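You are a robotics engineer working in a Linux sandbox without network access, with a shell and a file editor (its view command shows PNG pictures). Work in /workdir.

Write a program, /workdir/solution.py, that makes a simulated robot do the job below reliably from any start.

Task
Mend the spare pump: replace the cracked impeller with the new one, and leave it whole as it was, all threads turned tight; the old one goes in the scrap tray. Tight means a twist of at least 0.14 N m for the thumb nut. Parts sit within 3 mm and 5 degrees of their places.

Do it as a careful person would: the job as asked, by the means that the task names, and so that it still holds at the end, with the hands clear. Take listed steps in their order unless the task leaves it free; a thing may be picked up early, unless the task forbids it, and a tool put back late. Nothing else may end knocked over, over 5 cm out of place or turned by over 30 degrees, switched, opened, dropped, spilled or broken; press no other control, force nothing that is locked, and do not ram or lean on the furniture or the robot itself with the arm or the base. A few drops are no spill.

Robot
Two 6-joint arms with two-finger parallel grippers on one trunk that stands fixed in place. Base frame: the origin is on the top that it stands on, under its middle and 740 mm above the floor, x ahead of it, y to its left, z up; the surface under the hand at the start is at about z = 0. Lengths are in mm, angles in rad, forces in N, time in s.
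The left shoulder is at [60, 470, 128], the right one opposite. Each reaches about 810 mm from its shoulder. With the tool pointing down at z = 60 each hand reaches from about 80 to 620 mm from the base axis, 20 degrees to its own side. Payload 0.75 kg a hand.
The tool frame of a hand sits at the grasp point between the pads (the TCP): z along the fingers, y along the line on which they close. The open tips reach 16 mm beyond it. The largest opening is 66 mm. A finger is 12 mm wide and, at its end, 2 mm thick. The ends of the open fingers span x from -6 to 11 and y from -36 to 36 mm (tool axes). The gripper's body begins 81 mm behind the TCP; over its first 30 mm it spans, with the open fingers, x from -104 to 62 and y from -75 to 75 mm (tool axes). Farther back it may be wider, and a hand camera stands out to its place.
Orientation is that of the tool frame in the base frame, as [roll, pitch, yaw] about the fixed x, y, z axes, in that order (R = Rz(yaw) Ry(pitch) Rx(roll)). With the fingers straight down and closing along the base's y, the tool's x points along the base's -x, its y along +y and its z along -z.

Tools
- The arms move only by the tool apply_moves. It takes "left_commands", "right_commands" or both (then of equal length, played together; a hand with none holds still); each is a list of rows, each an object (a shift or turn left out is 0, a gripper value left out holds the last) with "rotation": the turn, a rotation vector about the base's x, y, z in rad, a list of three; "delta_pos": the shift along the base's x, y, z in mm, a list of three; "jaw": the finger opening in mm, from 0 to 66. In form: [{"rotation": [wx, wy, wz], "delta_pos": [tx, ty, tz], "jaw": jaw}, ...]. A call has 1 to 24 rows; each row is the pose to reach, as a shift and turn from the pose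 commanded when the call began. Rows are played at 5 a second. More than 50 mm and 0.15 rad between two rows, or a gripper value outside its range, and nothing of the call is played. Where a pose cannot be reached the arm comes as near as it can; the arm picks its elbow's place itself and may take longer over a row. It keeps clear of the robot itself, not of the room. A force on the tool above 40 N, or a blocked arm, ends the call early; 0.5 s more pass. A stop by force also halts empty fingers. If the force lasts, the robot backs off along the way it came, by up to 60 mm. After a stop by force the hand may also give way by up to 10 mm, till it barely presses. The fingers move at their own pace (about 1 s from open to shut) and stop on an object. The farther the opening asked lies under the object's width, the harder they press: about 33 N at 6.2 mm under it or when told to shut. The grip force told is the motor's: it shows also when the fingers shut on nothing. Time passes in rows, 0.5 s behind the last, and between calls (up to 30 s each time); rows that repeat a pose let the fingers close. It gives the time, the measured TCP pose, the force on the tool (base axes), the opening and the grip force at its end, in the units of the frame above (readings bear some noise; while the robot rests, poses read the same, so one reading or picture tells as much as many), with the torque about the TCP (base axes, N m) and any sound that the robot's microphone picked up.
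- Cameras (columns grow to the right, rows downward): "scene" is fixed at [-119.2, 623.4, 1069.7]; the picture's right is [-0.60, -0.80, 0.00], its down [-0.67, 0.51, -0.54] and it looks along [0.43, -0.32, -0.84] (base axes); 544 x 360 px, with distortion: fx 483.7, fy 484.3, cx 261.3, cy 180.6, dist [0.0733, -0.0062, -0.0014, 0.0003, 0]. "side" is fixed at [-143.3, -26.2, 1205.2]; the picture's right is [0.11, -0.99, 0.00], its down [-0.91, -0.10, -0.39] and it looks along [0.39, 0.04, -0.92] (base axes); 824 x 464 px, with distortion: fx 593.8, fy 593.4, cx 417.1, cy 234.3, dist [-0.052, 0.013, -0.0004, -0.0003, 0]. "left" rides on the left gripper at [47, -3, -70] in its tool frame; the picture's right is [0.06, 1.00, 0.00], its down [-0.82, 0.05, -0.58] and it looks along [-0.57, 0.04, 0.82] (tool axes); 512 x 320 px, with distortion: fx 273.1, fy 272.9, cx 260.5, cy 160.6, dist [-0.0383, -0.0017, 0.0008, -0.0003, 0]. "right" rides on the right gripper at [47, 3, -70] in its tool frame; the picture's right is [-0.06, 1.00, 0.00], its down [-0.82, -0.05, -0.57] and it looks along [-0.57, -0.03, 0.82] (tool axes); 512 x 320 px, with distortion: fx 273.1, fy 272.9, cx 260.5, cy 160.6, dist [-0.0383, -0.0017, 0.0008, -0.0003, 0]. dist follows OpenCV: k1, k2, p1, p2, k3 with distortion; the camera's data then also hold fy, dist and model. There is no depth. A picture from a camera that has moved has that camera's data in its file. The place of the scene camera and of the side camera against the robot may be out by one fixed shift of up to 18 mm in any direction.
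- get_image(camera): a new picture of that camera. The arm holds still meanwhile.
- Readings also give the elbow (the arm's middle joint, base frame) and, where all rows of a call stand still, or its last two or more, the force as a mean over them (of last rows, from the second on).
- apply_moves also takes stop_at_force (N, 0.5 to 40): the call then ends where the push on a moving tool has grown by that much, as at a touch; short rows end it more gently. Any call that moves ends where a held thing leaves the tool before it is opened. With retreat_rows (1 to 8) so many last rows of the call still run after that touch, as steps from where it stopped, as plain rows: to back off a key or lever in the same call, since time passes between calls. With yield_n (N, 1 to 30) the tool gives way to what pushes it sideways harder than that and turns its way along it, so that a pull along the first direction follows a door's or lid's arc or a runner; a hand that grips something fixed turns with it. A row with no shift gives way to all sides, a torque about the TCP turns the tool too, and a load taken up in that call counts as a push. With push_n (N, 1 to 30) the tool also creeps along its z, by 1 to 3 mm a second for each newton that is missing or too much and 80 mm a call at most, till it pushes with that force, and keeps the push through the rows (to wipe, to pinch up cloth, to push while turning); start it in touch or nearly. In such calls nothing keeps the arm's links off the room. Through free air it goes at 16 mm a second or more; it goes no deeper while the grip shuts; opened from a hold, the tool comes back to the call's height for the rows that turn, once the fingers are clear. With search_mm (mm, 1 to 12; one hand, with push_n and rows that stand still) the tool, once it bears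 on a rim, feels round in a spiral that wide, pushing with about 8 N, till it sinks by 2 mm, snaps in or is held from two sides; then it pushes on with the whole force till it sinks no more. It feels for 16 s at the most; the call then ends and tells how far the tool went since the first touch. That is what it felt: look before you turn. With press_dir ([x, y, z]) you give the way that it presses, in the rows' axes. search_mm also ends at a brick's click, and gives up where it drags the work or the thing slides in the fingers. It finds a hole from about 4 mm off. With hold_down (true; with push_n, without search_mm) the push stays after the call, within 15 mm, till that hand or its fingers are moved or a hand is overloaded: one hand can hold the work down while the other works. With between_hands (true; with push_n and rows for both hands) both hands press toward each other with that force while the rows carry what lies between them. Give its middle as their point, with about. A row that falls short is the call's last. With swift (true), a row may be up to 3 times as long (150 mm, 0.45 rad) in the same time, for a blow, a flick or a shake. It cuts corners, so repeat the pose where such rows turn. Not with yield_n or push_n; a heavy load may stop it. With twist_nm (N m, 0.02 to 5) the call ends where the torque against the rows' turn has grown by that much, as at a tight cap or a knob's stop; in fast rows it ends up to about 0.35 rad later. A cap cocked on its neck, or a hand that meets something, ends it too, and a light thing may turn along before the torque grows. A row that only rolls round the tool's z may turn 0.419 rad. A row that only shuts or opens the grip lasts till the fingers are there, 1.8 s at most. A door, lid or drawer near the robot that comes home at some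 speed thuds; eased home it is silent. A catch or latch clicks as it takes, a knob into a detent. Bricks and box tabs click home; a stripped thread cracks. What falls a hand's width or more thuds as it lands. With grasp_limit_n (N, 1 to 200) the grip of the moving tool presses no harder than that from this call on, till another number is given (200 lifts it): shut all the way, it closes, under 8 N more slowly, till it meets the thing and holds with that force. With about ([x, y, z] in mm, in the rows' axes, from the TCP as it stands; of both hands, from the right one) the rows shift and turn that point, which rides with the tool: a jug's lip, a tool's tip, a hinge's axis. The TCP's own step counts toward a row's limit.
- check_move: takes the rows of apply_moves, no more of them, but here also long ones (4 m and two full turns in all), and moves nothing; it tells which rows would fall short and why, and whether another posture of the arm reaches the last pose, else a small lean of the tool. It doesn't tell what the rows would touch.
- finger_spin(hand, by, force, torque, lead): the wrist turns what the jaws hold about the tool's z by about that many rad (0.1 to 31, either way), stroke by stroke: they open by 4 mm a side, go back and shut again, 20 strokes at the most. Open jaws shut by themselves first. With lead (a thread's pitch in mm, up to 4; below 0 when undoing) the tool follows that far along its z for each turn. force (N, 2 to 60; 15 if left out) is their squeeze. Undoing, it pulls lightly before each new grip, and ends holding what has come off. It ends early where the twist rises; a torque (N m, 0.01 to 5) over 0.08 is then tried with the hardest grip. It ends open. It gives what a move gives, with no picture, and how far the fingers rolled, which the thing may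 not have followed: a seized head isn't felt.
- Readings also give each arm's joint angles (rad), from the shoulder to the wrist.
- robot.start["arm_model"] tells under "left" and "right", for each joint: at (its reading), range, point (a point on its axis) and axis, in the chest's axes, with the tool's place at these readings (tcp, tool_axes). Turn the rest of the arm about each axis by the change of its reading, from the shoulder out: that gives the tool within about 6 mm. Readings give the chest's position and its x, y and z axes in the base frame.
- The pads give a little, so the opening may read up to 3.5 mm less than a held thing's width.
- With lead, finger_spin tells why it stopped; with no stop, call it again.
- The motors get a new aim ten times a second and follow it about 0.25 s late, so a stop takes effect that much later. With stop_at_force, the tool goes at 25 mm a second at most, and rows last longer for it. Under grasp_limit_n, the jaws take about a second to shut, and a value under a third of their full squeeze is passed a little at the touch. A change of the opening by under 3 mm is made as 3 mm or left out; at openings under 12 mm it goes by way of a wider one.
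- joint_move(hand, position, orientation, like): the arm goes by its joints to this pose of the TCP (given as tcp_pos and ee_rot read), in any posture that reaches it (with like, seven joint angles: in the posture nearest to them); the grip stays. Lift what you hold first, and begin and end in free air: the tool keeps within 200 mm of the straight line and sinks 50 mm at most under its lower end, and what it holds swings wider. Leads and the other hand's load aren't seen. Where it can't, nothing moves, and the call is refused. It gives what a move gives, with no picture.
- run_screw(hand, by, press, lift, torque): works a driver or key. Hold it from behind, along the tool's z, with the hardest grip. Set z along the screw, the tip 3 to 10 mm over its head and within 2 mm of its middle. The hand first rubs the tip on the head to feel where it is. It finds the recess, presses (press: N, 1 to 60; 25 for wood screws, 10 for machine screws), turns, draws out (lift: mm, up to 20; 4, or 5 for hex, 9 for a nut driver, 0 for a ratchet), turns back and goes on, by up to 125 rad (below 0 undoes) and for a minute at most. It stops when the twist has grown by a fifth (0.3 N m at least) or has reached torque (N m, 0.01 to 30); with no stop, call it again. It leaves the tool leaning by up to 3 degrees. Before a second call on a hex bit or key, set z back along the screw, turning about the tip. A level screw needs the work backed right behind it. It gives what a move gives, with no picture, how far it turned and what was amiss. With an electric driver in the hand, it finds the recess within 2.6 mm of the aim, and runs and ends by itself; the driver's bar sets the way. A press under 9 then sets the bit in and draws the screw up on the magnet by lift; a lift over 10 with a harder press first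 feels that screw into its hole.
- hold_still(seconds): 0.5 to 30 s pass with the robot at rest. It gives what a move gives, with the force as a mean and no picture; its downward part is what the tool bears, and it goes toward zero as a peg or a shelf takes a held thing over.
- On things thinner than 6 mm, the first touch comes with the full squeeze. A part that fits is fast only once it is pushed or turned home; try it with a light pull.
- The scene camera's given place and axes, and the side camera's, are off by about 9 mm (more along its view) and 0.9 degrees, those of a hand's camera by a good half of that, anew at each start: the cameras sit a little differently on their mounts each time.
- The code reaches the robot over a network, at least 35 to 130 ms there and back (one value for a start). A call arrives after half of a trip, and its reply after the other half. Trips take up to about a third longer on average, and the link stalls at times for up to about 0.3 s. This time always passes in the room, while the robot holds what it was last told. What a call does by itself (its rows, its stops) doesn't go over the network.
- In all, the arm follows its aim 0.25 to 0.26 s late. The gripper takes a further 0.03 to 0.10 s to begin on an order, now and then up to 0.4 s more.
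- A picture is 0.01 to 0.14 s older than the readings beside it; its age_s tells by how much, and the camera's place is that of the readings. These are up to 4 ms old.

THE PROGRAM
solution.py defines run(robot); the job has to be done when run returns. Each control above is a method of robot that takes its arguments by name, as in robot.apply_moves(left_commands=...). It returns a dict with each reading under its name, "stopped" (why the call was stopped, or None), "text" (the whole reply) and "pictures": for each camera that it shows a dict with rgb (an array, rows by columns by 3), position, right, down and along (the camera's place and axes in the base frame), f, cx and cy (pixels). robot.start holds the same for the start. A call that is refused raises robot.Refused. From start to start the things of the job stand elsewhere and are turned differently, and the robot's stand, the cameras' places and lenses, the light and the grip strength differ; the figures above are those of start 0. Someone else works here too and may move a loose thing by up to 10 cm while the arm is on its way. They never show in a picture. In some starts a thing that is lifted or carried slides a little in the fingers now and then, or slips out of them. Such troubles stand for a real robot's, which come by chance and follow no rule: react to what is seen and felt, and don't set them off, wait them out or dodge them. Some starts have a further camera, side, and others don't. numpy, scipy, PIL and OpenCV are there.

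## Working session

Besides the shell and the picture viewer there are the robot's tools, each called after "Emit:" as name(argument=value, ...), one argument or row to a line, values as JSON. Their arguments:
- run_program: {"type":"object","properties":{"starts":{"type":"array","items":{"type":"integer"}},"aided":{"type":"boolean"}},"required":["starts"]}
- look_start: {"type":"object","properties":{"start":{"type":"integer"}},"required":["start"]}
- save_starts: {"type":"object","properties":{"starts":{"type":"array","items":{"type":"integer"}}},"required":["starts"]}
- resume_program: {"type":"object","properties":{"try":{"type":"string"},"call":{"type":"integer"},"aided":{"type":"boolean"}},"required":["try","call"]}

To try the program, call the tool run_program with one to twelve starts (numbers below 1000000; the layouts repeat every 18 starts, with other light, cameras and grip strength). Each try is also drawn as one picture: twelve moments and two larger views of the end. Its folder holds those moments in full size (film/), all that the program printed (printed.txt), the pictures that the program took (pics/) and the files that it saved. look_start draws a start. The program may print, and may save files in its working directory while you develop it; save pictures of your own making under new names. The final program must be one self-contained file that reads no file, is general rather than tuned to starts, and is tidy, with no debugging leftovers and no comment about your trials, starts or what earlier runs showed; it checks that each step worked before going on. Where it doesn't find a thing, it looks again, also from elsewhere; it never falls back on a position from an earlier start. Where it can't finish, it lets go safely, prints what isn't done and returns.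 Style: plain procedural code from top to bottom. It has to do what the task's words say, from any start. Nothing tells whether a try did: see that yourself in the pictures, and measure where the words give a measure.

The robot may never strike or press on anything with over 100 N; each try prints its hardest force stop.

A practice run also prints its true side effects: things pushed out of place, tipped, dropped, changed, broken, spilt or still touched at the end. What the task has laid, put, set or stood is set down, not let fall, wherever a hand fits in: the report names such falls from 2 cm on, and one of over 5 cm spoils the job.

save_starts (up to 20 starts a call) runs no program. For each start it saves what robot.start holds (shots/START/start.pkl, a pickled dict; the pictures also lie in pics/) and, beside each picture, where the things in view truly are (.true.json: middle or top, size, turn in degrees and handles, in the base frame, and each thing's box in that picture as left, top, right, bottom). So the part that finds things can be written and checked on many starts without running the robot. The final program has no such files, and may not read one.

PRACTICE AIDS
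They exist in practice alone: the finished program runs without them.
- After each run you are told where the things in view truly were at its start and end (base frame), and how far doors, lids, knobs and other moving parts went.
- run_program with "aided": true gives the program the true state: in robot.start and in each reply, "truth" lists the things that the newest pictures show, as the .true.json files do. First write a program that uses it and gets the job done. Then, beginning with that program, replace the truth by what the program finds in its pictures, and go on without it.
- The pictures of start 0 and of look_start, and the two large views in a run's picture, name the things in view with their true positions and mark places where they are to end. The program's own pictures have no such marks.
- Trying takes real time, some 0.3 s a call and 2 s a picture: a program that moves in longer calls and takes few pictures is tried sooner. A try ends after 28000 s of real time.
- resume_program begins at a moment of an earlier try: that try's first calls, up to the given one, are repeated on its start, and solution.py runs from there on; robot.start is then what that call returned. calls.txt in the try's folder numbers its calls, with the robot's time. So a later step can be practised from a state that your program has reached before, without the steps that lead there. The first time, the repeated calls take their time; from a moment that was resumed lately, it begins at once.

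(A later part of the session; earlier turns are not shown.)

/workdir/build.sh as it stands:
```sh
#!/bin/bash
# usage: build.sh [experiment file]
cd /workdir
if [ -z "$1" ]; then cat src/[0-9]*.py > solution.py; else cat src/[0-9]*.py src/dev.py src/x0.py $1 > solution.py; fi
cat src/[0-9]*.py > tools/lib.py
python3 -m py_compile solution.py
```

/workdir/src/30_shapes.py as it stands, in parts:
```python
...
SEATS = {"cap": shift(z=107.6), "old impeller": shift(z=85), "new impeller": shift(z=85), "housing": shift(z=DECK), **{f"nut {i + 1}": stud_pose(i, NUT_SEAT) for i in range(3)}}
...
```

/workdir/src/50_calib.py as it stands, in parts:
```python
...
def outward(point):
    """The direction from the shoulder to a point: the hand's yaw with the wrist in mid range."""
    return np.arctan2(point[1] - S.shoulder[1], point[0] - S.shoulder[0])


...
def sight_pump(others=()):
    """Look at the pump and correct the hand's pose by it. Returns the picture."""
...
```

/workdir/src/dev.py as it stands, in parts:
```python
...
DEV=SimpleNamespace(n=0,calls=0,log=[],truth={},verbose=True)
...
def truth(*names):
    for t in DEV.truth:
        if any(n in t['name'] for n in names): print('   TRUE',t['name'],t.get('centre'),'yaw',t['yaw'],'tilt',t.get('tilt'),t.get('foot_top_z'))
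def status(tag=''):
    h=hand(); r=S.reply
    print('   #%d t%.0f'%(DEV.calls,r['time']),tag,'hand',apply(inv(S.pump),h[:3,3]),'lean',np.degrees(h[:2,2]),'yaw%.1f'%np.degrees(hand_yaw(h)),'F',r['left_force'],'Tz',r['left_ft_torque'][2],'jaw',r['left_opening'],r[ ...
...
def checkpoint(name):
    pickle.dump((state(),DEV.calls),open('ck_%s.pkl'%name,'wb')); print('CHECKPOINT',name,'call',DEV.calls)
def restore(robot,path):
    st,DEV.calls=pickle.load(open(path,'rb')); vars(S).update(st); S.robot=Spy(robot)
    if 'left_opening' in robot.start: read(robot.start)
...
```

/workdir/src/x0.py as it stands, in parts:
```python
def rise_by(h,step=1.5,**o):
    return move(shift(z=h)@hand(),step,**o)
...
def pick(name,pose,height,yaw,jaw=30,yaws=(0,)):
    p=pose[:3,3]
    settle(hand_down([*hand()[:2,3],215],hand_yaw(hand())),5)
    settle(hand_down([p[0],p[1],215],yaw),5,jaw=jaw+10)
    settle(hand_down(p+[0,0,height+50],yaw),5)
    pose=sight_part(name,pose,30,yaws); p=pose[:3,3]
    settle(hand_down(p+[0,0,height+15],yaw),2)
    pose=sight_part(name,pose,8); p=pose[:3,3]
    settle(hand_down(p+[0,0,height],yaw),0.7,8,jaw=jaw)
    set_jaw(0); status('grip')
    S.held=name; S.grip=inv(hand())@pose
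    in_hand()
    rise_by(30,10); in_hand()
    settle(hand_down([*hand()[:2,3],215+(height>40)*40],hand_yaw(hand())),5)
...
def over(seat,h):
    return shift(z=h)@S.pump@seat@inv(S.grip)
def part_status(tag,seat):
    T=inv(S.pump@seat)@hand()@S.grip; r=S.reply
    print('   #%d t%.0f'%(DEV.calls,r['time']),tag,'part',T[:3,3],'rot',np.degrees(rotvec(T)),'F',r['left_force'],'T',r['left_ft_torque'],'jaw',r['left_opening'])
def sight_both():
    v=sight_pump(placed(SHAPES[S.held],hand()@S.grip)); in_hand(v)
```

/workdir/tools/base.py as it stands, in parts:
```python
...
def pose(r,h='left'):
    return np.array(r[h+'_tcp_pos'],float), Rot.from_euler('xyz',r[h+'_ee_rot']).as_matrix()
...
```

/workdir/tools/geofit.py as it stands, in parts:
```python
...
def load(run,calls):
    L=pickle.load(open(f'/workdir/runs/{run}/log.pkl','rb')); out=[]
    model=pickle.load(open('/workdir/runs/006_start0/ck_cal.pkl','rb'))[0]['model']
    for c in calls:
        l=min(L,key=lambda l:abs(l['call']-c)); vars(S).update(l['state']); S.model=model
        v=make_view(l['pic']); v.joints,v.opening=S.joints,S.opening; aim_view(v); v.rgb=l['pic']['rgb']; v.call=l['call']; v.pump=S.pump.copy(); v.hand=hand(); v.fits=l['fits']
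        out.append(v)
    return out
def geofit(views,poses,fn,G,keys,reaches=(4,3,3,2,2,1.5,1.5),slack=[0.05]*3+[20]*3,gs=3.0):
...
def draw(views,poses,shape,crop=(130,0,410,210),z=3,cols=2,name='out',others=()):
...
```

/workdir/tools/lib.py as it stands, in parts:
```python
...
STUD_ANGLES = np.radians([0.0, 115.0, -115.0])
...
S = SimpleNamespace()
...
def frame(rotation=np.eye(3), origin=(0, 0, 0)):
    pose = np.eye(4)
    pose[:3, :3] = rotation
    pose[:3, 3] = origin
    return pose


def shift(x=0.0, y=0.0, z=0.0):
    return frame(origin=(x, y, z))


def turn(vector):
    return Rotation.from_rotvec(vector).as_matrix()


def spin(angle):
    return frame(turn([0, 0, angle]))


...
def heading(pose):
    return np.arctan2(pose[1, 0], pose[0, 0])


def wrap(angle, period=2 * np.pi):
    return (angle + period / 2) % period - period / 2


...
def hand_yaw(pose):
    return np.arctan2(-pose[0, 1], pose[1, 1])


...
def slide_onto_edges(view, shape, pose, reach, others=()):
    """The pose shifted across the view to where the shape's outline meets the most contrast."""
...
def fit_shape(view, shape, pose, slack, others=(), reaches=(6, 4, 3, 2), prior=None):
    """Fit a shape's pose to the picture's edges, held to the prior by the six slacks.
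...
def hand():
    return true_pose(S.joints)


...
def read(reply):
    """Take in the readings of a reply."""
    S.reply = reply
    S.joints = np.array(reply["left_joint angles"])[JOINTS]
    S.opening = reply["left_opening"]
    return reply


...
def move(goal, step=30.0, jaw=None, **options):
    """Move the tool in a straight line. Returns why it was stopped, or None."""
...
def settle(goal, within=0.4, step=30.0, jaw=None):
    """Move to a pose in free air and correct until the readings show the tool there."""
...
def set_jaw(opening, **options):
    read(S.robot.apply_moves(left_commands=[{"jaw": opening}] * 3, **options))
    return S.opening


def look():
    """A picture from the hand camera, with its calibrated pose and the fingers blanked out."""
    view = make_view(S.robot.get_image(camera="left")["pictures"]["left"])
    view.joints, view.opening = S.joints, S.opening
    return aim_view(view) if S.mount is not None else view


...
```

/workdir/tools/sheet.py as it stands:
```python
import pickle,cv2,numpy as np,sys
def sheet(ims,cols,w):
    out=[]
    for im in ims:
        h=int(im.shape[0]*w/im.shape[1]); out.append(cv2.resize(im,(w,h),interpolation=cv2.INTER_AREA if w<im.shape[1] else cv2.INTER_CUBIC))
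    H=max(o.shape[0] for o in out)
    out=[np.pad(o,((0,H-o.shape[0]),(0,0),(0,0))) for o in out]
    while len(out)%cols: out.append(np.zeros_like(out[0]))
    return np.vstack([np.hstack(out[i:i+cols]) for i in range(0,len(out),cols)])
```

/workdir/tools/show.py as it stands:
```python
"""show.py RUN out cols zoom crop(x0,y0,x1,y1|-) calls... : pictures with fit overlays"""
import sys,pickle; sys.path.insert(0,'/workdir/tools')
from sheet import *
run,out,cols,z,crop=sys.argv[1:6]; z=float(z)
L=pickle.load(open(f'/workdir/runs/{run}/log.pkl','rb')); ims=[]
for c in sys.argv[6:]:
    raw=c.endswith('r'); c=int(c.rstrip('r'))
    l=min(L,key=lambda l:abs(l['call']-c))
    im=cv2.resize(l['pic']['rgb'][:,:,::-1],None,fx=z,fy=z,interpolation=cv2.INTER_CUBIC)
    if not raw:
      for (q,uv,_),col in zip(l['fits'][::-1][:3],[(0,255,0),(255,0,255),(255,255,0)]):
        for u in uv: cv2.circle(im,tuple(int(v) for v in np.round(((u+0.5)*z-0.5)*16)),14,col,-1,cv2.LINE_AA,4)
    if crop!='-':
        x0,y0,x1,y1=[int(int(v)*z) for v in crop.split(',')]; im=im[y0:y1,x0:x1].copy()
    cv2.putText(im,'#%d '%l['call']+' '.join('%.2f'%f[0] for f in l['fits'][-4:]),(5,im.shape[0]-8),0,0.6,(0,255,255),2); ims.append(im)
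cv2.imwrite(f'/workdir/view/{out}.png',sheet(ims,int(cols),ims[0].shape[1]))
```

Emit:
resume_program(
  try="012_start0",
  call=301,
  aided=true,
)

```text
start 0: the program ran to its end; ended at 520 s after 28 calls; force stops 0; side effects: wp impeller is still touched; picture: runs/014_start0/film.png
truly, at the start (base frame, mm): new impeller middle [397.0, 198.0, 11.0], turned -115.0 degrees; pump housing middle [245.0, 200.0, 117.0], turned -90.0 degrees; thumb nut middle [298.0, 200.0, 132.0], turned -90.0 degrees; thumb nut middle [230.0, 244.0, 132.0], turned -90.0 degrees; thumb nut middle [230.0, 156.0, 132.0], turned -90.0 degrees; scrap top [259.0, 66.0, 4.0], turned 178.0 degrees; leaflet middle [554.0, 503.0, 133.0], turned -94.0 degrees; scrap tray middle [259.0, 66.0, 14.0], turned 178.0 degrees
truly, at the end (base frame, mm): new impeller middle [250.0, 200.0, 110.0], turned -180.0 degrees; pump housing middle [131.0, 297.0, 34.0], turned -90.0 degrees; shaft cap middle [378.0, 299.0, 6.0], turned -115.0 degrees; thumb nut middle [345.0, 340.0, 8.0], turned -145.0 degrees; thumb nut middle [294.0, 359.0, 8.0], turned -154.0 degrees; cracked impeller middle [265.0, 64.0, 15.0], turned -152.0 degrees; scrap top [259.0, 66.0, 4.0], turned 178.0 degrees; scrap tray middle [259.0, 66.0, 14.0], turned 178.0 degrees; leaflet middle [554.0, 503.0, 133.0], turned -94.0 degrees
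   #306 sight new impeller 0.94 [389.68 183.97  -0.96] [ 0.27 -0.46 62.79]
   #308 sight new impeller 0.93 [390.06 183.59  -0.05] [ 0.26 -0.62 62.99]
   #313 t502 grip hand [149.83   1.6   28.41] lean [-0.16 -0.21] yaw-27.3 F [-1.7, 0.6, 6.8] Tz 0.03 jaw 15.2 32.8
   #314 in hand 0.32 [-0.37 -2.29 28.56] axis [ 0.26 -1.71]
   #316 in hand 0.58 [-0.88  0.07 29.1 ] axis [ 0.26 -4.88]
   TRUE new impeller [404.0, 200.0, 197.0] yaw -115.0 tilt 0 [186.0, 208.0]
   #320 pump fit 0.92 [ 0.16 -0.14 -0.05] [-0.22  1.71 -0.51]
   #320 in hand 0.82 [-0.9   0.28 29.07] axis [ 0.87 -0.8 ]
   #323 pump fit 0.97 [ 0.22 -0.02 -0.05] [ 0.21 -0.4   0.09]
   #323 in hand 0.88 [-0.6   0.23 28.72] axis [ 0.74 -0.56]
   #323 t512 over part [ 0.56  0.1  35.42] rot [ 0.06 -0.09 -1.46] F [-1.7, 4.0, -1.2] T [0.03, 0.06, 0.01] jaw 15.2
   #325 pump fit 0.97 [0.07 0.06 0.04] [ 0.18 -0.85  0.46]
   #325 in hand 0.81 [-0.59  0.21 28.58] axis [ 1.03 -0.53]
   #325 t512 over part [-0.43  0.49 31.63] rot [-0.6  -0.08 -0.23] F [1.5, -1.4, 2.0] T [0.17, 0.03, -0.03] jaw 15.2
   TRUE new impeller [250.0, 200.0, 127.0] yaw -180.0 tilt 1 [116.0, 138.0]
CHECKPOINT imp call 325
   #326 t514 down False part [-0.15  0.81 26.17] rot [-0.06  0.15  0.08] F [-0.1, 0.2, 1.5] T [-0.01, 0.04, -0.03] jaw 15.2
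   #327 t517 down False part [ 0.64 -0.4  20.11] rot [0.13 0.08 0.19] F [-0.8, 2.9, 9.3] T [0.2, 0.22, -0.03] jaw 15.2
   #328 t520 down True part [ 0.69 -0.38 14.68] rot [-0.19 -0.27 -0.03] F [-0.4, 1.0, -3.4] T [-0.06, -0.17, -0.05] jaw 15.2
   #329 pump fit 0.98 [-0.06  0.    0.09] [ 0.3   0.05 -0.08]
   #329 in hand 0.88 [-0.5   0.16 28.68] axis [ 0.48 -0.37]
   #329 t520 seen part [ 0.34 -0.33 14.65] rot [ 0.41 -0.12 -0.22] F [-0.4, 1.0, -3.4] T [-0.06, -0.17, -0.05] jaw 15.2
   TRUE new impeller [250.0, 200.0, 110.0] yaw -180.0 tilt 1 [99.0, 122.0]
```

```bash
cd /workdir; cat runs/014_start0/printed.txt | cut -c1-170 | head -12
```

```text
   #306 sight new impeller 0.94 [389.68 183.97  -0.96] [ 0.27 -0.46 62.79]
   #308 sight new impeller 0.93 [390.06 183.59  -0.05] [ 0.26 -0.62 62.99]
   #313 t502 grip hand [149.83   1.6   28.41] lean [-0.16 -0.21] yaw-27.3 F [-1.7, 0.6, 6.8] Tz 0.03 jaw 15.2 32.8
   #314 in hand 0.32 [-0.37 -2.29 28.56] axis [ 0.26 -1.71]
   #316 in hand 0.58 [-0.88  0.07 29.1 ] axis [ 0.26 -4.88]
   TRUE new impeller [404.0, 200.0, 197.0] yaw -115.0 tilt 0 [186.0, 208.0]
   #320 pump fit 0.92 [ 0.16 -0.14 -0.05] [-0.22  1.71 -0.51]
   #320 in hand 0.82 [-0.9   0.28 29.07] axis [ 0.87 -0.8 ]
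   #323 pump fit 0.97 [ 0.22 -0.02 -0.05] [ 0.21 -0.4   0.09]
   #323 in hand 0.88 [-0.6   0.23 28.72] axis [ 0.74 -0.56]
   #323 t512 over part [ 0.56  0.1  35.42] rot [ 0.06 -0.09 -1.46] F [-1.7, 4.0, -1.2] T [0.03, 0.06, 0.01] jaw 15.2
   #325 pump fit 0.97 [0.07 0.06 0.04] [ 0.18 -0.85  0.46]
```

```bash
cd /workdir; sed -i 's/S.held=name; S.grip=inv(hand())@pose/S.held=name; S.grip=inv(hand())@pose; S.grip[1,3]=0/' src/x0.py; cat > src/x1.py <<'EOF'
def push(d,step=1.0,**o):
    n=int(d/step)
    return read(S.robot.apply_moves(left_commands=[{'delta_pos':[0,0,-step*k]} for k in range(1,n+1)]+[{'delta_pos':[0,0,-step*n]}]*2,**o))['stopped']
@guarded
def run(robot):
    restore(robot,'/workdir/runs/014_start0/ck_imp.pkl')
    name='new impeller'
    seat=min([SEATS[name]@spin(k*np.pi/2) for k in range(4)],key=lambda s:abs(wrap(hand_yaw(over(s,0))-outward(S.pump[:,3]))))
    st=move(over(seat,18),1.0,stop_at_force=15); part_status('down %s'%bool(st),seat)
    for k in range(12):
        st=push(3); part_status('push %s'%bool(st),seat)
        if st or S.reply['left_force'][2]>34: break
    sight_both(); part_status('seen',seat); truth('new')
    move(hand(),5); part_status('relax',seat)
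    set_jaw(30); status(); truth('new')
    S.fitted=['new impeller']
    rise_by(60,10); sight_pump(); truth('new','cap')
    name='cap'
    pick(name,shift(371,289),17.5,-0.3)
    seat=SEATS[name]@spin(-0.0)
    seat=seat@spin(wrap(outward(S.pump[:,3])+0.9-hand_yaw(over(seat,0))))
    settle(over(seat,60),5); sight_both()
    settle(over(seat,14),2); sight_both(); part_status('over',seat)
    settle(over(seat,10),0.4); sight_both(); part_status('over',seat); truth('cap')
    checkpoint('cap')
    for k in range(10):
        st=push(2); part_status('push %s'%bool(st),seat)
        if st or S.reply['left_force'][2]>30: break
    sight_both(); part_status('seen',seat); truth('cap')
EOF
./build.sh src/x1.py
```

```text
(no output)
```

Emit:
resume_program(
  try="014_start0",
  call=325,
  aided=true,
)

```text
start 0: the program ran to its end; ended at 572 s after 49 calls; force stops 0; side effects: wp impeller is still touched; wp keeper is still touched; picture: runs/015_start0/film.png
truly, at the start (base frame, mm): new impeller middle [397.0, 198.0, 11.0], turned -115.0 degrees; pump housing middle [245.0, 200.0, 117.0], turned -90.0 degrees; thumb nut middle [298.0, 200.0, 132.0], turned -90.0 degrees; thumb nut middle [230.0, 244.0, 132.0], turned -90.0 degrees; thumb nut middle [230.0, 156.0, 132.0], turned -90.0 degrees; scrap top [259.0, 66.0, 4.0], turned 178.0 degrees; leaflet middle [554.0, 503.0, 133.0], turned -94.0 degrees; scrap tray middle [259.0, 66.0, 14.0], turned 178.0 degrees
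truly, at the end (base frame, mm): new impeller middle [250.0, 200.0, 96.0], turned -179.0 degrees; pump housing middle [131.0, 297.0, 34.0], turned -90.0 degrees; shaft cap middle [260.0, 196.0, 113.0], turned -110.0 degrees; thumb nut middle [345.0, 340.0, 8.0], turned -145.0 degrees; thumb nut middle [294.0, 359.0, 8.0], turned -154.0 degrees; thumb nut middle [245.0, 378.0, 8.0], turned 145.0 degrees; cracked impeller middle [265.0, 64.0, 15.0], turned -152.0 degrees; scrap top [259.0, 66.0, 4.0], turned 178.0 degrees; scrap tray middle [259.0, 66.0, 14.0], turned 178.0 degrees; leaflet middle [554.0, 503.0, 133.0], turned -94.0 degrees
00 [373.34 283.63   1.37] [-0.03 -0.07  1.03]
   #351 t548 grip hand [127.15  98.35  17.16] lean [-0.04  0.09] yaw-17.3 F [-0.2, -0.5, 3.9] Tz -0.01 jaw 13.4 32.9
   #352 in hand 0.00 [-0.72  0.   15.79] axis [0.14 0.08]
   #354 in hand 0.00 [-0.72 -0.   15.79] axis [0.14 0.08]
   #357 pump fit 0.92 [-0.15  0.15  0.24] [-1.04 -0.12 -0.37]
   #357 in hand 0.00 [-0.72 -0.   15.79] axis [0.14 0.08]
   #359 pump fit 0.85 [-0.06  0.03  0.09] [ 0.84 -0.99  0.97]
   #359 in hand 0.00 [-0.72 -0.   15.79] axis [0.14 0.08]
   #359 t555 over part [-0.2   0.06 14.76] rot [-0.37 -0.64  0.2 ] F [-0.3, -0.3, 2.3] T [0.11, 0.05, -0.01] jaw 13.4
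   #363 pump fit 0.79 [-0.07 -0.04 -0.22] [-0.96  0.05 -0.69]
   #363 in hand 0.00 [-0.72 -0.   15.79] axis [0.14 0.08]
   #363 t557 over part [ 0.6  -0.23  8.93] rot [0.24 0.27 0.16] F [-0.1, -0.2, 1.7] T [0.1, 0.04, 0.0] jaw 13.4
   TRUE shaft cap [253.0, 200.0, 121.0] yaw -106.0 tilt 1 [115.0, 127.0]
CHECKPOINT cap call 363
   #364 t559 push False part [ 1.48 -0.14  8.93] rot [0.11 0.46 0.52] F [0.7, -0.7, 1.8] T [0.13, 0.05, 0.02] jaw 13.4
   #365 t560 push False part [ 1.79 -0.96  8.02] rot [-0.11  0.38  0.52] F [0.7, -1.9, 9.8] T [0.16, 0.1, 0.02] jaw 13.4
   #366 t562 push False part [ 1.83 -1.07  7.74] rot [-0.16  0.36  0.52] F [-0.2, -0.7, 12.1] T [0.13, 0.07, 0.03] jaw 13.4
   #367 t563 push False part [ 2.15 -1.93  8.18] rot [-0.59  0.2   0.53] F [0.6, 0.0, 14.4] T [0.13, 0.11, 0.02] jaw 13.4
   #368 t564 push False part [ 2.31 -2.36  7.62] rot [-0.75  0.14  0.53] F [-1.2, 1.6, 17.2] T [0.17, 0.15, 0.02] jaw 13.4
   #369 t566 push False part [ 2.68 -3.34  8.14] rot [-1.29 -0.06  0.53] F [0.0, -0.1, 19.4] T [0.18, 0.15, 0.01] jaw 13.4
   #370 t567 push False part [ 3.62 -3.93  7.6 ] rot [-1.56 -0.16  0.65] F [-0.8, 1.4, 19.8] T [0.18, 0.19, 0.0] jaw 13.4
   #371 t569 push False part [ 4.   -4.94  7.63] rot [-1.83 -0.25  0.65] F [-0.5, 1.2, 20.6] T [0.15, 0.19, 0.01] jaw 13.4
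   #372 t570 push False part [ 6.73 -6.2   4.53] rot [-2.11 -0.48  0.9 ] F [2.7, -2.2, 19.1] T [0.09, 0.23, 0.12] jaw 13.6
   #373 t572 push False part [ 8.05 -6.6   0.29] rot [-1.86 -0.5   1.04] F [5.8, -5.4, 15.8] T [0.05, 0.11, 0.07] jaw 13.6
   #374 pump fit 0.76 [ 0.05 -0.07  0.04] [ 0.9  -0.05  0.42]
   #374 in hand 0.00 [-0.72 -0.   15.79] axis [0.14 0.08]
   #374 t572 seen part [ 7.16 -6.36 -0.14] rot [-1.9  -0.42  1.  ] F [5.8, -5.4, 15.8] T [0.05, 0.11, 0.07] jaw 13.6
   TRUE shaft cap [260.0, 196.0, 113.0] yaw -110.0 tilt 19 [104.0, 122.0]
```

```bash
cd /workdir; cat runs/015_start0/printed.txt | cut -c1-170 | head -32
```

```text
   #326 t516 down False part [ 0.38 -0.42 20.35] rot [-0.19 -0.07  0.1 ] F [-0.3, 0.8, 5.7] T [0.15, 0.13, 0.0] jaw 15.2
   #327 t518 push False part [ 0.28 -0.3  17.97] rot [-0.19 -0.07  0.09] F [-0.1, 1.8, 9.1] T [0.14, 0.17, 0.02] jaw 15.2
   #328 t519 push False part [ 0.4  -0.51 15.97] rot [-0.38 -0.2   0.09] F [-1.9, 2.3, 12.7] T [0.14, 0.19, 0.02] jaw 15.2
   #329 t521 push False part [ 0.38 -0.49 14.55] rot [-0.47 -0.26  0.09] F [-1.9, 2.6, 13.1] T [0.23, 0.21, -0.01] jaw 15.2
   #330 t522 push False part [ 0.44 -0.2  13.98] rot [-0.44 -0.31  0.07] F [-3.4, 6.1, 19.4] T [0.19, 0.23, 0.03] jaw 15.2
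   #331 t524 push False part [ 0.48 -0.3  11.71] rot [-0.63 -0.44  0.06] F [-3.6, 5.1, 18.2] T [0.17, 0.21, 0.0] jaw 15.2
   #332 t526 push False part [0.2  0.08 9.01] rot [-0.54 -0.37  0.06] F [-5.6, 6.2, 18.7] T [0.2, 0.25, -0.05] jaw 15.2
   #333 t527 push False part [ 0.44 -0.31  6.09] rot [-0.73 -0.5   0.05] F [-3.8, 4.9, 18.1] T [0.15, 0.25, 0.01] jaw 15.2
   #334 t529 push False part [0.16 0.05 2.62] rot [-0.44 -0.31  0.16] F [-5.4, 7.5, 18.9] T [0.14, 0.19, 0.03] jaw 15.2
   #335 t530 push False part [ 0.28 -0.15  0.21] rot [-0.49 -0.34  0.16] F [-6.9, 9.6, 23.5] T [0.05, 0.2, -0.04] jaw 15.2
   #336 t532 push False part [ 0.28 -0.16 -0.35] rot [-0.54 -0.37  0.22] F [-5.7, 8.5, 29.5] T [0.1, 0.35, 0.0] jaw 15.2
   #337 t534 push False part [ 0.43 -0.39 -0.57] rot [-0.68 -0.47  0.21] F [-8.5, 11.0, 37.1] T [0.12, 0.49, -0.01] jaw 15.2
   #338 pump fit 0.99 [-0.08  0.1   0.11] [-0.04  0.05 -1.04]
   #338 in hand 0.83 [-0.48  0.09 28.5 ] axis [ 0.9  -0.29]
   #338 t534 seen part [ 0.41 -0.27  0.56] rot [-0.47 -0.32 -0.23] F [-8.5, 11.0, 37.1] T [0.12, 0.49, -0.01] jaw 15.2
   TRUE new impeller [250.0, 200.0, 96.0] yaw -180.0 tilt 1 [85.0, 107.0]
   #339 t534 relax part [ 0.46 -0.34  1.23] rot [-0.56 -0.39 -0.23] F [-8.0, 11.8, 35.8] T [0.08, 0.5, 0.0] jaw 15.2
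   #340 t536  hand [  7.17   0.66 114.74] lean [ 0.94 -0.27] yaw-91.3 F [-1.4, 9.0, 27.1] Tz -0.05 jaw 30.1 0.0
   TRUE new impeller [250.0, 200.0, 96.0] yaw -179.0 tilt 0 [85.0, 107.0]
   #342 pump fit 0.84 [ 0.34  0.07 -0.03] [0.05 0.4  0.62]
   TRUE new impeller [250.0, 200.0, 96.0] yaw -179.0 tilt 0 [85.0, 107.0]
   TRUE shaft cap [378.0, 299.0, 6.0] yaw -115.0 tilt 0 [0.0, 12.0]
   #346 sight cap 1.00 [373.17 283.48   1.84] [-0.   -0.03 13.99]
   #348 sight cap 1.00 [373.34 283.63   1.37] [-0.03 -0.07  1.03]
   #351 t548 grip hand [127.15  98.35  17.16] lean [-0.04  0.09] yaw-17.3 F [-0.2, -0.5, 3.9] Tz -0.01 jaw 13.4 32.9
   #352 in hand 0.00 [-0.72  0.   15.79] axis [0.14 0.08]
   #354 in hand 0.00 [-0.72 -0.   15.79] axis [0.14 0.08]
   #357 pump fit 0.92 [-0.15  0.15  0.24] [-1.04 -0.12 -0.37]
   #357 in hand 0.00 [-0.72 -0.   15.79] axis [0.14 0.08]
   #359 pump fit 0.85 [-0.06  0.03  0.09] [ 0.84 -0.99  0.97]
   #359 in hand 0.00 [-0.72 -0.   15.79] axis [0.14 0.08]
   #359 t555 over part [-0.2   0.06 14.76] rot [-0.37 -0.64  0.2 ] F [-0.3, -0.3, 2.3] T [0.11, 0.05, -0.01] jaw 13.4
```

```bash
cd /workdir; cat > src/x1.py <<'EOF'
@guarded
def run(robot):
    restore(robot,'/workdir/runs/015_start0/ck_cap.pkl')
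    name='cap'
    seat=SEATS[name]@spin(wrap(outward(S.pump[:,3])+0.9-hand_yaw(over(SEATS[name],0))))
    st=move(over(seat,2),1.0,stop_at_force=5); part_status('down %s'%bool(st),seat); look(); truth('cap')
    read(S.robot.apply_moves(left_commands=[{}]*4,push_n=15,search_mm=5)); part_status('search',seat); look(); truth('cap')
    print(S.reply['text'])
EOF
./build.sh src/x1.py
```

```text
(no output)
```

Emit:
resume_program(
  try="015_start0",
  call=363,
  aided=true,
)

```text
start 0: the program ran to its end; ended at 567 s after 4 calls; force stops 0; side effects: wp keeper is still touched; picture: runs/016_start0/film.png
truly, at the start (base frame, mm): new impeller middle [397.0, 198.0, 11.0], turned -115.0 degrees; pump housing middle [245.0, 200.0, 117.0], turned -90.0 degrees; thumb nut middle [298.0, 200.0, 132.0], turned -90.0 degrees; thumb nut middle [230.0, 244.0, 132.0], turned -90.0 degrees; thumb nut middle [230.0, 156.0, 132.0], turned -90.0 degrees; scrap top [259.0, 66.0, 4.0], turned 178.0 degrees; leaflet middle [554.0, 503.0, 133.0], turned -94.0 degrees; scrap tray middle [259.0, 66.0, 14.0], turned 178.0 degrees
truly, at the end (base frame, mm): new impeller middle [250.0, 200.0, 96.0], turned -179.0 degrees; pump housing middle [131.0, 297.0, 34.0], turned -90.0 degrees; shaft cap middle [250.0, 200.0, 114.0], turned -104.0 degrees; thumb nut middle [345.0, 340.0, 8.0], turned -145.0 degrees; thumb nut middle [294.0, 359.0, 8.0], turned -154.0 degrees; thumb nut middle [245.0, 378.0, 8.0], turned 145.0 degrees; cracked impeller middle [265.0, 64.0, 15.0], turned -152.0 degrees; scrap top [259.0, 66.0, 4.0], turned 178.0 degrees; scrap tray middle [259.0, 66.0, 14.0], turned 178.0 degrees; leaflet middle [554.0, 503.0, 133.0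], turned -94.0 degrees
   #364 t559 down True part [2.25 0.22 8.07] rot [ 0.22 -0.03  0.47] F [-0.1, -0.5, 1.1] T [0.0, 0.05, -0.01] jaw 13.6
   TRUE shaft cap [253.0, 200.0, 120.0] yaw -103.0 tilt 0 [114.0, 126.0]
   #366 apply_moves | the left tool went since the first touch: [-3.7, 0.5, -6.6] / heard: snap / stopped in row 4 (left hand): it sank and bears again, or is held from two sides; the commanded pose is now the measured one
   #366 t567 search part [-0.67  0.62  1.31] rot [-0.79 -0.78  0.45] F [0.7, -0.9, 2.0] T [0.0, -0.04, -0.02] jaw 13.6
   TRUE shaft cap [250.0, 200.0, 114.0] yaw -104.0 tilt 0 [107.0, 120.0]
time: 567.0
left_tcp_pos: [254.9, 200.0, 124.5]
left_ee_rot: [3.077, 0.075, 3.067]
left_force: [0.7, -0.9, 2.0]
left_mean force: [0.33, -0.46, 9.91]
left_ft_torque: [0.0, -0.04, -0.02]
left_opening: 13.6
left_grip_force: 33.5
left_joint angles: [1.005, -0.021, 0.0, 1.953, -0.105, 1.22, 0.967]
left_elbow: [89.1, 425.0, 428.8]
right_tcp_pos: [300.6, -470.1, 324.4]
right_ee_rot: [-3.14, -0.014, 3.14]
right_force: [0.4, -0.7, 0.1]
right_mean force: [-0.04, 0.1, -0.05]
right_ft_torque: [0.0, -0.02, 0.02]
right_opening: 66.0
right_grip_force: 0.1
right_joint angles: [0.002, -0.333, 0.0, 1.588, -0.002, 1.901, 0.002]
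right_elbow: [17.9, -470.1, 430.8]
left joints allow a turn about the tool's z of: [4.014, -2.094]
the left tool went since the first touch: [-3.7, 0.5, -6.6]
chest position: [-0.0, -0.1, 127.9]
chest axes: [[1.0, 0.0, 0.0], [0.0, 1.0, 0.0], [0.0, 0.0, 1.0]]
heard: snap
stopped in row 4 (left hand): it sank and bears again, or is held from two sides; the commanded pose is now the measured one
```

```bash
cd /workdir; cat > src/x1.py <<'EOF'
@guarded
def run(robot):
    restore(robot,'/workdir/runs/015_start0/ck_cap.pkl'); DEV.calls=367
    set_jaw(30); S.fitted=['new impeller','cap']
    rise_by(60,10); sight_pump(); truth('cap')
    name='housing'; seat=SEATS[name]
    yaw=outward(S.pump[:,3])+0.9
    pick(name,shift(130,290)@spin(heading(S.pump)),63,yaw,38)
    settle(over(seat,100),5); sight_both()
    settle(over(seat,58),2); sight_both(); part_status('over',seat)
    settle(over(seat,54),0.4); sight_both(); part_status('over',seat); truth('hous')
    checkpoint('housing')
    st=move(over(seat,42),1.0,stop_at_force=6); part_status('down %s'%bool(st),seat); look(); truth('hous')
    if st:
        read(S.robot.apply_moves(left_commands=[{}]*4,push_n=10,search_mm=4)); part_status('search',seat); look(); truth('hous')
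    for h in (30,15,-4):
        st=move(over(seat,h),2.0,stop_at_force=12); part_status('down %s'%bool(st),seat); look(); truth('hous')
        if st: break
    set_jaw(38); S.fitted.append(name)
    rise_by(40,10); sight_pump(); truth('hous')
    name='nut 1'; seat=SEATS[name]
    pick(name,shift(336,331),20,-0.4)
    seat=seat@spin(wrap(outward(S.pump[:,3])+2.75-hand_yaw(over(seat,0))))
    settle(over(seat,60),5); sight_both()
    settle(over(seat,15),2); sight_both(); part_status('over',seat)
    settle(over(seat,11),0.4); sight_both(); part_status('over',seat); truth('nut')
    checkpoint('nut')
    st=move(over(seat,0),1.0,stop_at_force=5); part_status('down %s'%bool(st),seat); look(); truth('nut')
EOF
./build.sh src/x1.py
```

```text
(no output)
```

Emit:
resume_program(
  try="016_start0",
  call=367,
  aided=true,
)

```text
start 0: the program ran to its end; ended at 586 s after 19 calls; force stops 0; side effects: wp housing is still touched; picture: runs/017_start0/film.png
truly, at the start (base frame, mm): new impeller middle [397.0, 198.0, 11.0], turned -115.0 degrees; pump housing middle [245.0, 200.0, 117.0], turned -90.0 degrees; thumb nut middle [298.0, 200.0, 132.0], turned -90.0 degrees; thumb nut middle [230.0, 244.0, 132.0], turned -90.0 degrees; thumb nut middle [230.0, 156.0, 132.0], turned -90.0 degrees; scrap top [259.0, 66.0, 4.0], turned 178.0 degrees; leaflet middle [554.0, 503.0, 133.0], turned -94.0 degrees; scrap tray middle [259.0, 66.0, 14.0], turned 178.0 degrees
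truly, at the end (base frame, mm): new impeller middle [250.0, 200.0, 96.0], turned -179.0 degrees; pump housing middle [245.0, 200.0, 217.0], turned -86.0 degrees; shaft cap middle [250.0, 200.0, 114.0], turned -104.0 degrees; thumb nut middle [345.0, 340.0, 8.0], turned -145.0 degrees; thumb nut middle [245.0, 378.0, 8.0], turned 145.0 degrees; cracked impeller middle [265.0, 64.0, 15.0], turned -152.0 degrees; scrap top [259.0, 66.0, 4.0], turned 178.0 degrees; scrap tray middle [259.0, 66.0, 14.0], turned 178.0 degrees
   #370 pump fit 0.85 [-0.33 -0.03 -0.03] [0.48 0.16 0.24]
   TRUE shaft cap [250.0, 200.0, 114.0] yaw -104.0 tilt 0 [108.0, 120.0]
   #374 sight housing 0.97 [131.38 290.28  -0.28] [ 0.01  0.08 -1.64]
   #376 sight housing 0.94 [132.   290.25  -0.31] [-0.01 -0.15 -1.67]
   #380 t580 grip hand [-113.82   97.3    62.2 ] lean [-0.13  0.25] yaw-5.5 F [0.3, -1.9, 4.8] Tz 0.03 jaw 22.7 32.9
   #381 in hand 0.91 [-0.32 -0.1  62.88] axis [0.37 0.04]
   #383 in hand 0.89 [-0.29 -0.09 62.91] axis [0.34 0.02]
   #386 pump fit 0.48 [ 0.03 -0.02 -0.08] [ 2.66 -4.43 -1.74]
   #386 pump fit 0.54 [ 0.05 -0.03 -0.14] [ 2.42 -4.36 -1.58]
Traceback (most recent call last):
  File "solution.py", line 742, in run
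    try: f(robot)
         ~^^^^^^^
  File "solution.py", line 789, in run
    settle(over(seat,100),5); sight_both()
                              ~~~~~~~~~~^^
  File "solution.py", line 780, in sight_both
    v=sight_pump(placed(SHAPES[S.held],hand()@S.grip)); in_hand(v)
  File "solution.py", line 675, in sight_pump
    raise Failed("the pump does not show where it was")
<run_path>.Failed: the pump does not show where it was
Traceback (most recent call last):
  File "solution.py", line 742, in run
    try: f(robot)
         ~^^^^^^^
  File "solution.py", line 789, in run
    settle(over(seat,100),5); sight_both()
                              ~~~~~~~~~~^^
  File "solution.py", line 780, in sight_both
    v=sight_pump(placed(SHAPES[S.held],hand()@S.grip)); in_hand(v)
  File "solution.py", line 675, in sight_pump
    raise Failed("the pump does not show where it was")
<run_path>.Failed: the pump does not show where it was
```

```bash
cd /workdir; cat runs/017_start0/printed.txt | cut -c1-170 | head -30
```

```text
   #370 pump fit 0.85 [-0.33 -0.03 -0.03] [0.48 0.16 0.24]
   TRUE shaft cap [250.0, 200.0, 114.0] yaw -104.0 tilt 0 [108.0, 120.0]
   #374 sight housing 0.97 [131.38 290.28  -0.28] [ 0.01  0.08 -1.64]
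   #376 sight housing 0.94 [132.   290.25  -0.31] [-0.01 -0.15 -1.67]
   #380 t580 grip hand [-113.82   97.3    62.2 ] lean [-0.13  0.25] yaw-5.5 F [0.3, -1.9, 4.8] Tz 0.03 jaw 22.7 32.9
   #381 in hand 0.91 [-0.32 -0.1  62.88] axis [0.37 0.04]
   #383 in hand 0.89 [-0.29 -0.09 62.91] axis [0.34 0.02]
   #386 pump fit 0.48 [ 0.03 -0.02 -0.08] [ 2.66 -4.43 -1.74]
   #386 pump fit 0.54 [ 0.05 -0.03 -0.14] [ 2.42 -4.36 -1.58]
Traceback (most recent call last):
  File "solution.py", line 742, in run
    try: f(robot)
         ~^^^^^^^
  File "solution.py", line 789, in run
    settle(over(seat,100),5); sight_both()
                              ~~~~~~~~~~^^
  File "solution.py", line 780, in sight_both
    v=sight_pump(placed(SHAPES[S.held],hand()@S.grip)); in_hand(v)
  File "solution.py", line 675, in sight_pump
    raise Failed("the pump does not show where it was")
<run_path>.Failed: the pump does not show where it was
Traceback (most recent call last):
  File "solution.py", line 742, in run
    try: f(robot)
         ~^^^^^^^
  File "solution.py", line 789, in run
    settle(over(seat,100),5); sight_both()
                              ~~~~~~~~~~^^
  File "solution.py", line 780, in sight_both
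    v=sight_pump(placed(SHAPES[S.held],hand()@S.grip)); in_hand(v)
```

```bash
cd /workdir; OMP_NUM_THREADS=1 python3 tools/show.py 017_start0 out 2 1.6 - 376 381 386 386r
```

```text
(no output)
```

View /workdir/view/out.png

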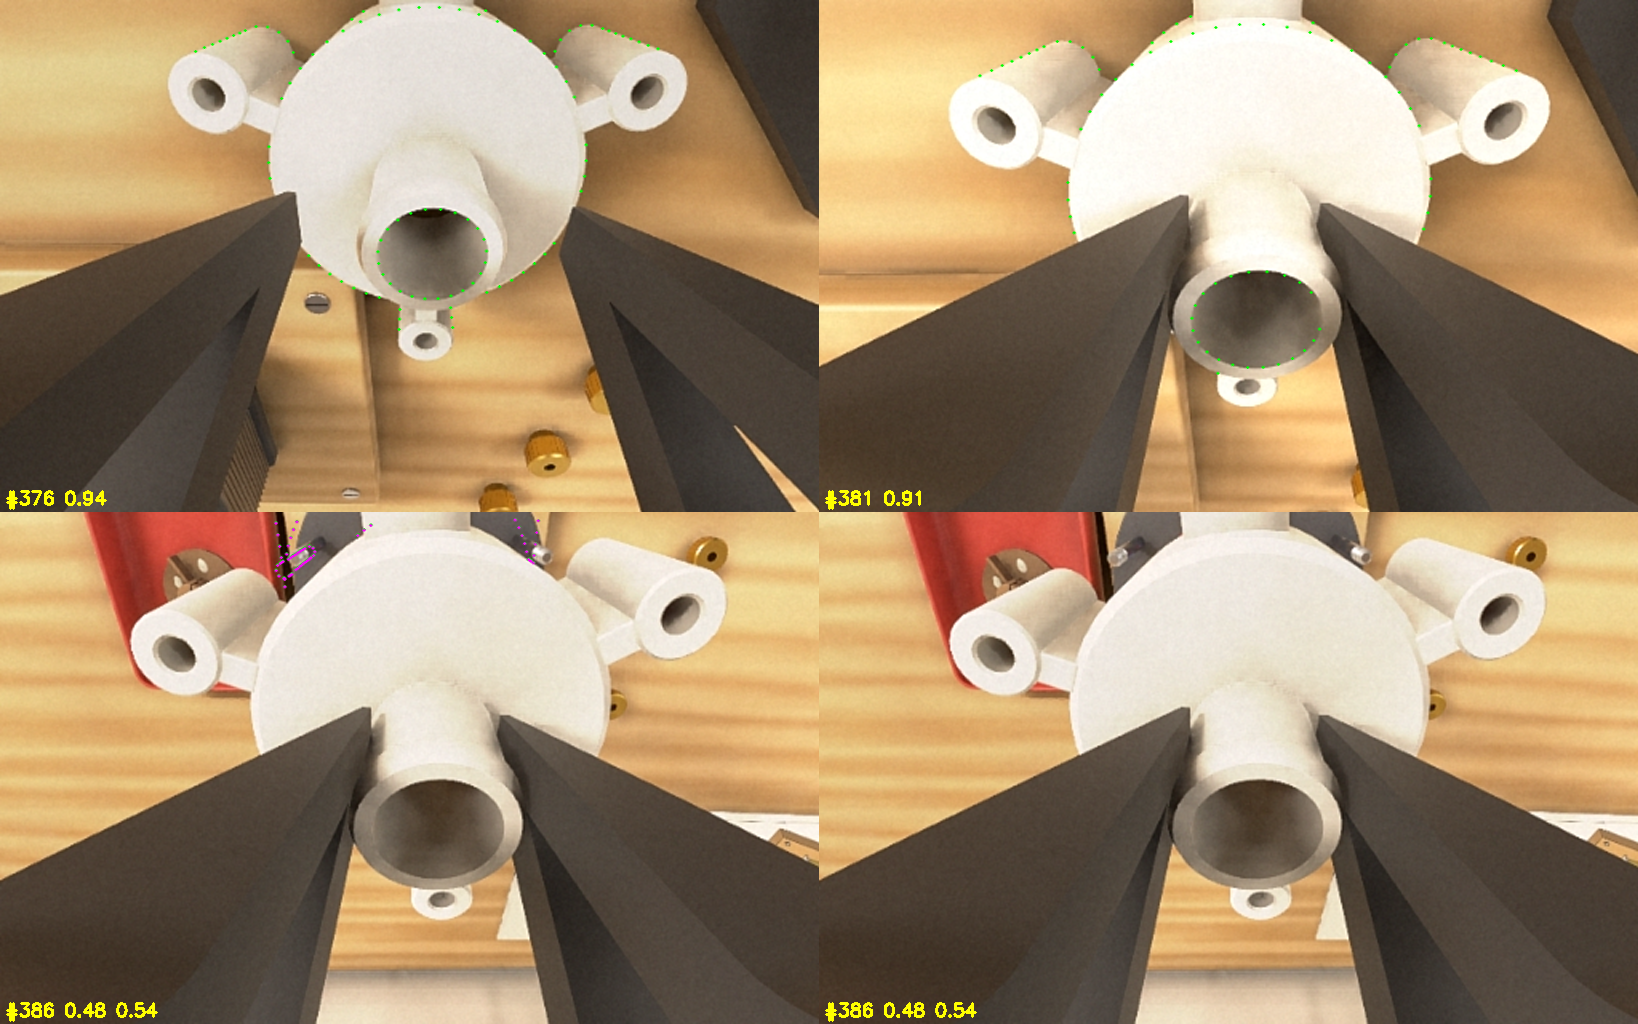

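```bash
cd /workdir; cat > tools/g4.py <<'EOF'
from geofit import *
V=load('017_start0',[374,376,381,383])+load('011_start0',[208,212,231])
P=[v.pose@v.fits[-1][2] for v in V[:4]]+[V[4].pump@shift(z=83),V[5].pump@shift(z=83),shift(131.5,290.3)@spin(-0.03)]
G=dict(body_r=35.1,body_z=39.1,boss_r=7.85,boss_z=41.5,hole=3.2,hole_z=41,in_hole=9.2,in_z=68,in_r=12.3,in_rz=67,R=48,out_r=10.7)
def fn(G):
    here=frame(); outlet = frame(turn([0, -np.pi / 2, 0]), (0, 0, 17))
    shape = [("drum", here, G['body_r'], 0, G['body_z']), ("drum", here, 12.1, 39, 68), ("drum", outlet, 11, 0, 63),
             ("ring", here, G['body_r'], G['body_z'], 60), ("near", here, G['body_r'], 0, 60), ("sides", here, G['body_r'], 3, 37, 8),
             ("ring", here, G['in_hole'], G['in_z'], 24), ("far", here, G['in_r'], G['in_rz'], 24), ("sides", outlet, G['out_r'], 38, 54, 6)]
    for index in range(3):
        boss = spin(STUD_ANGLES[index])@shift(G['R'])
        shape += [("drum", boss, G['boss_r'], 0, G['boss_z']), ("block", boss, (-16, -3, 0), (-4, 3, 38)),
                  ("sides", boss, G['boss_r'], 3, 38, 8), ("near", boss, G['boss_r'], 0, 16),("far", boss, G['boss_r'], G['boss_z'], 24),("ring", boss, G['hole'], G['hole_z'], 12)]
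    return shape
P=[fit_shape(v,fn(G),slide_onto_edges(v,fn(G),T,8),[0.02]*3+[3]*3)[0] for v,T in zip(V,P)]
G,P=geofit(V,P,fn,G,[k for k in G if k!='R'],reaches=(4,4,3,3,2,2,1.5,1.5))
draw([V[i] for i in(0,1,2,4)],[P[i] for i in(0,1,2,4)],fn(G),crop=(60,0,470,270),z=2,cols=2)
EOF
OMP_NUM_THREADS=1 python3 tools/g4.py
```

```text
shares [0.94 0.92 0.93 0.93 0.81 0.85 0.95]
{'body_r': '35.04+-0.02', 'body_z': '38.64+-0.13', 'boss_r': '7.82+-0.02', 'boss_z': '40.03+-0.13', 'hole': '3.16+-0.01', 'hole_z': '39.97+-0.12', 'in_hole': '9.34+-0.01', 'in_z': '67.67+-0.12', 'in_r': '12.30+-0.16', 'in_rz': '66.80+-0.69', 'out_r': '10.70+-1.50'}
```

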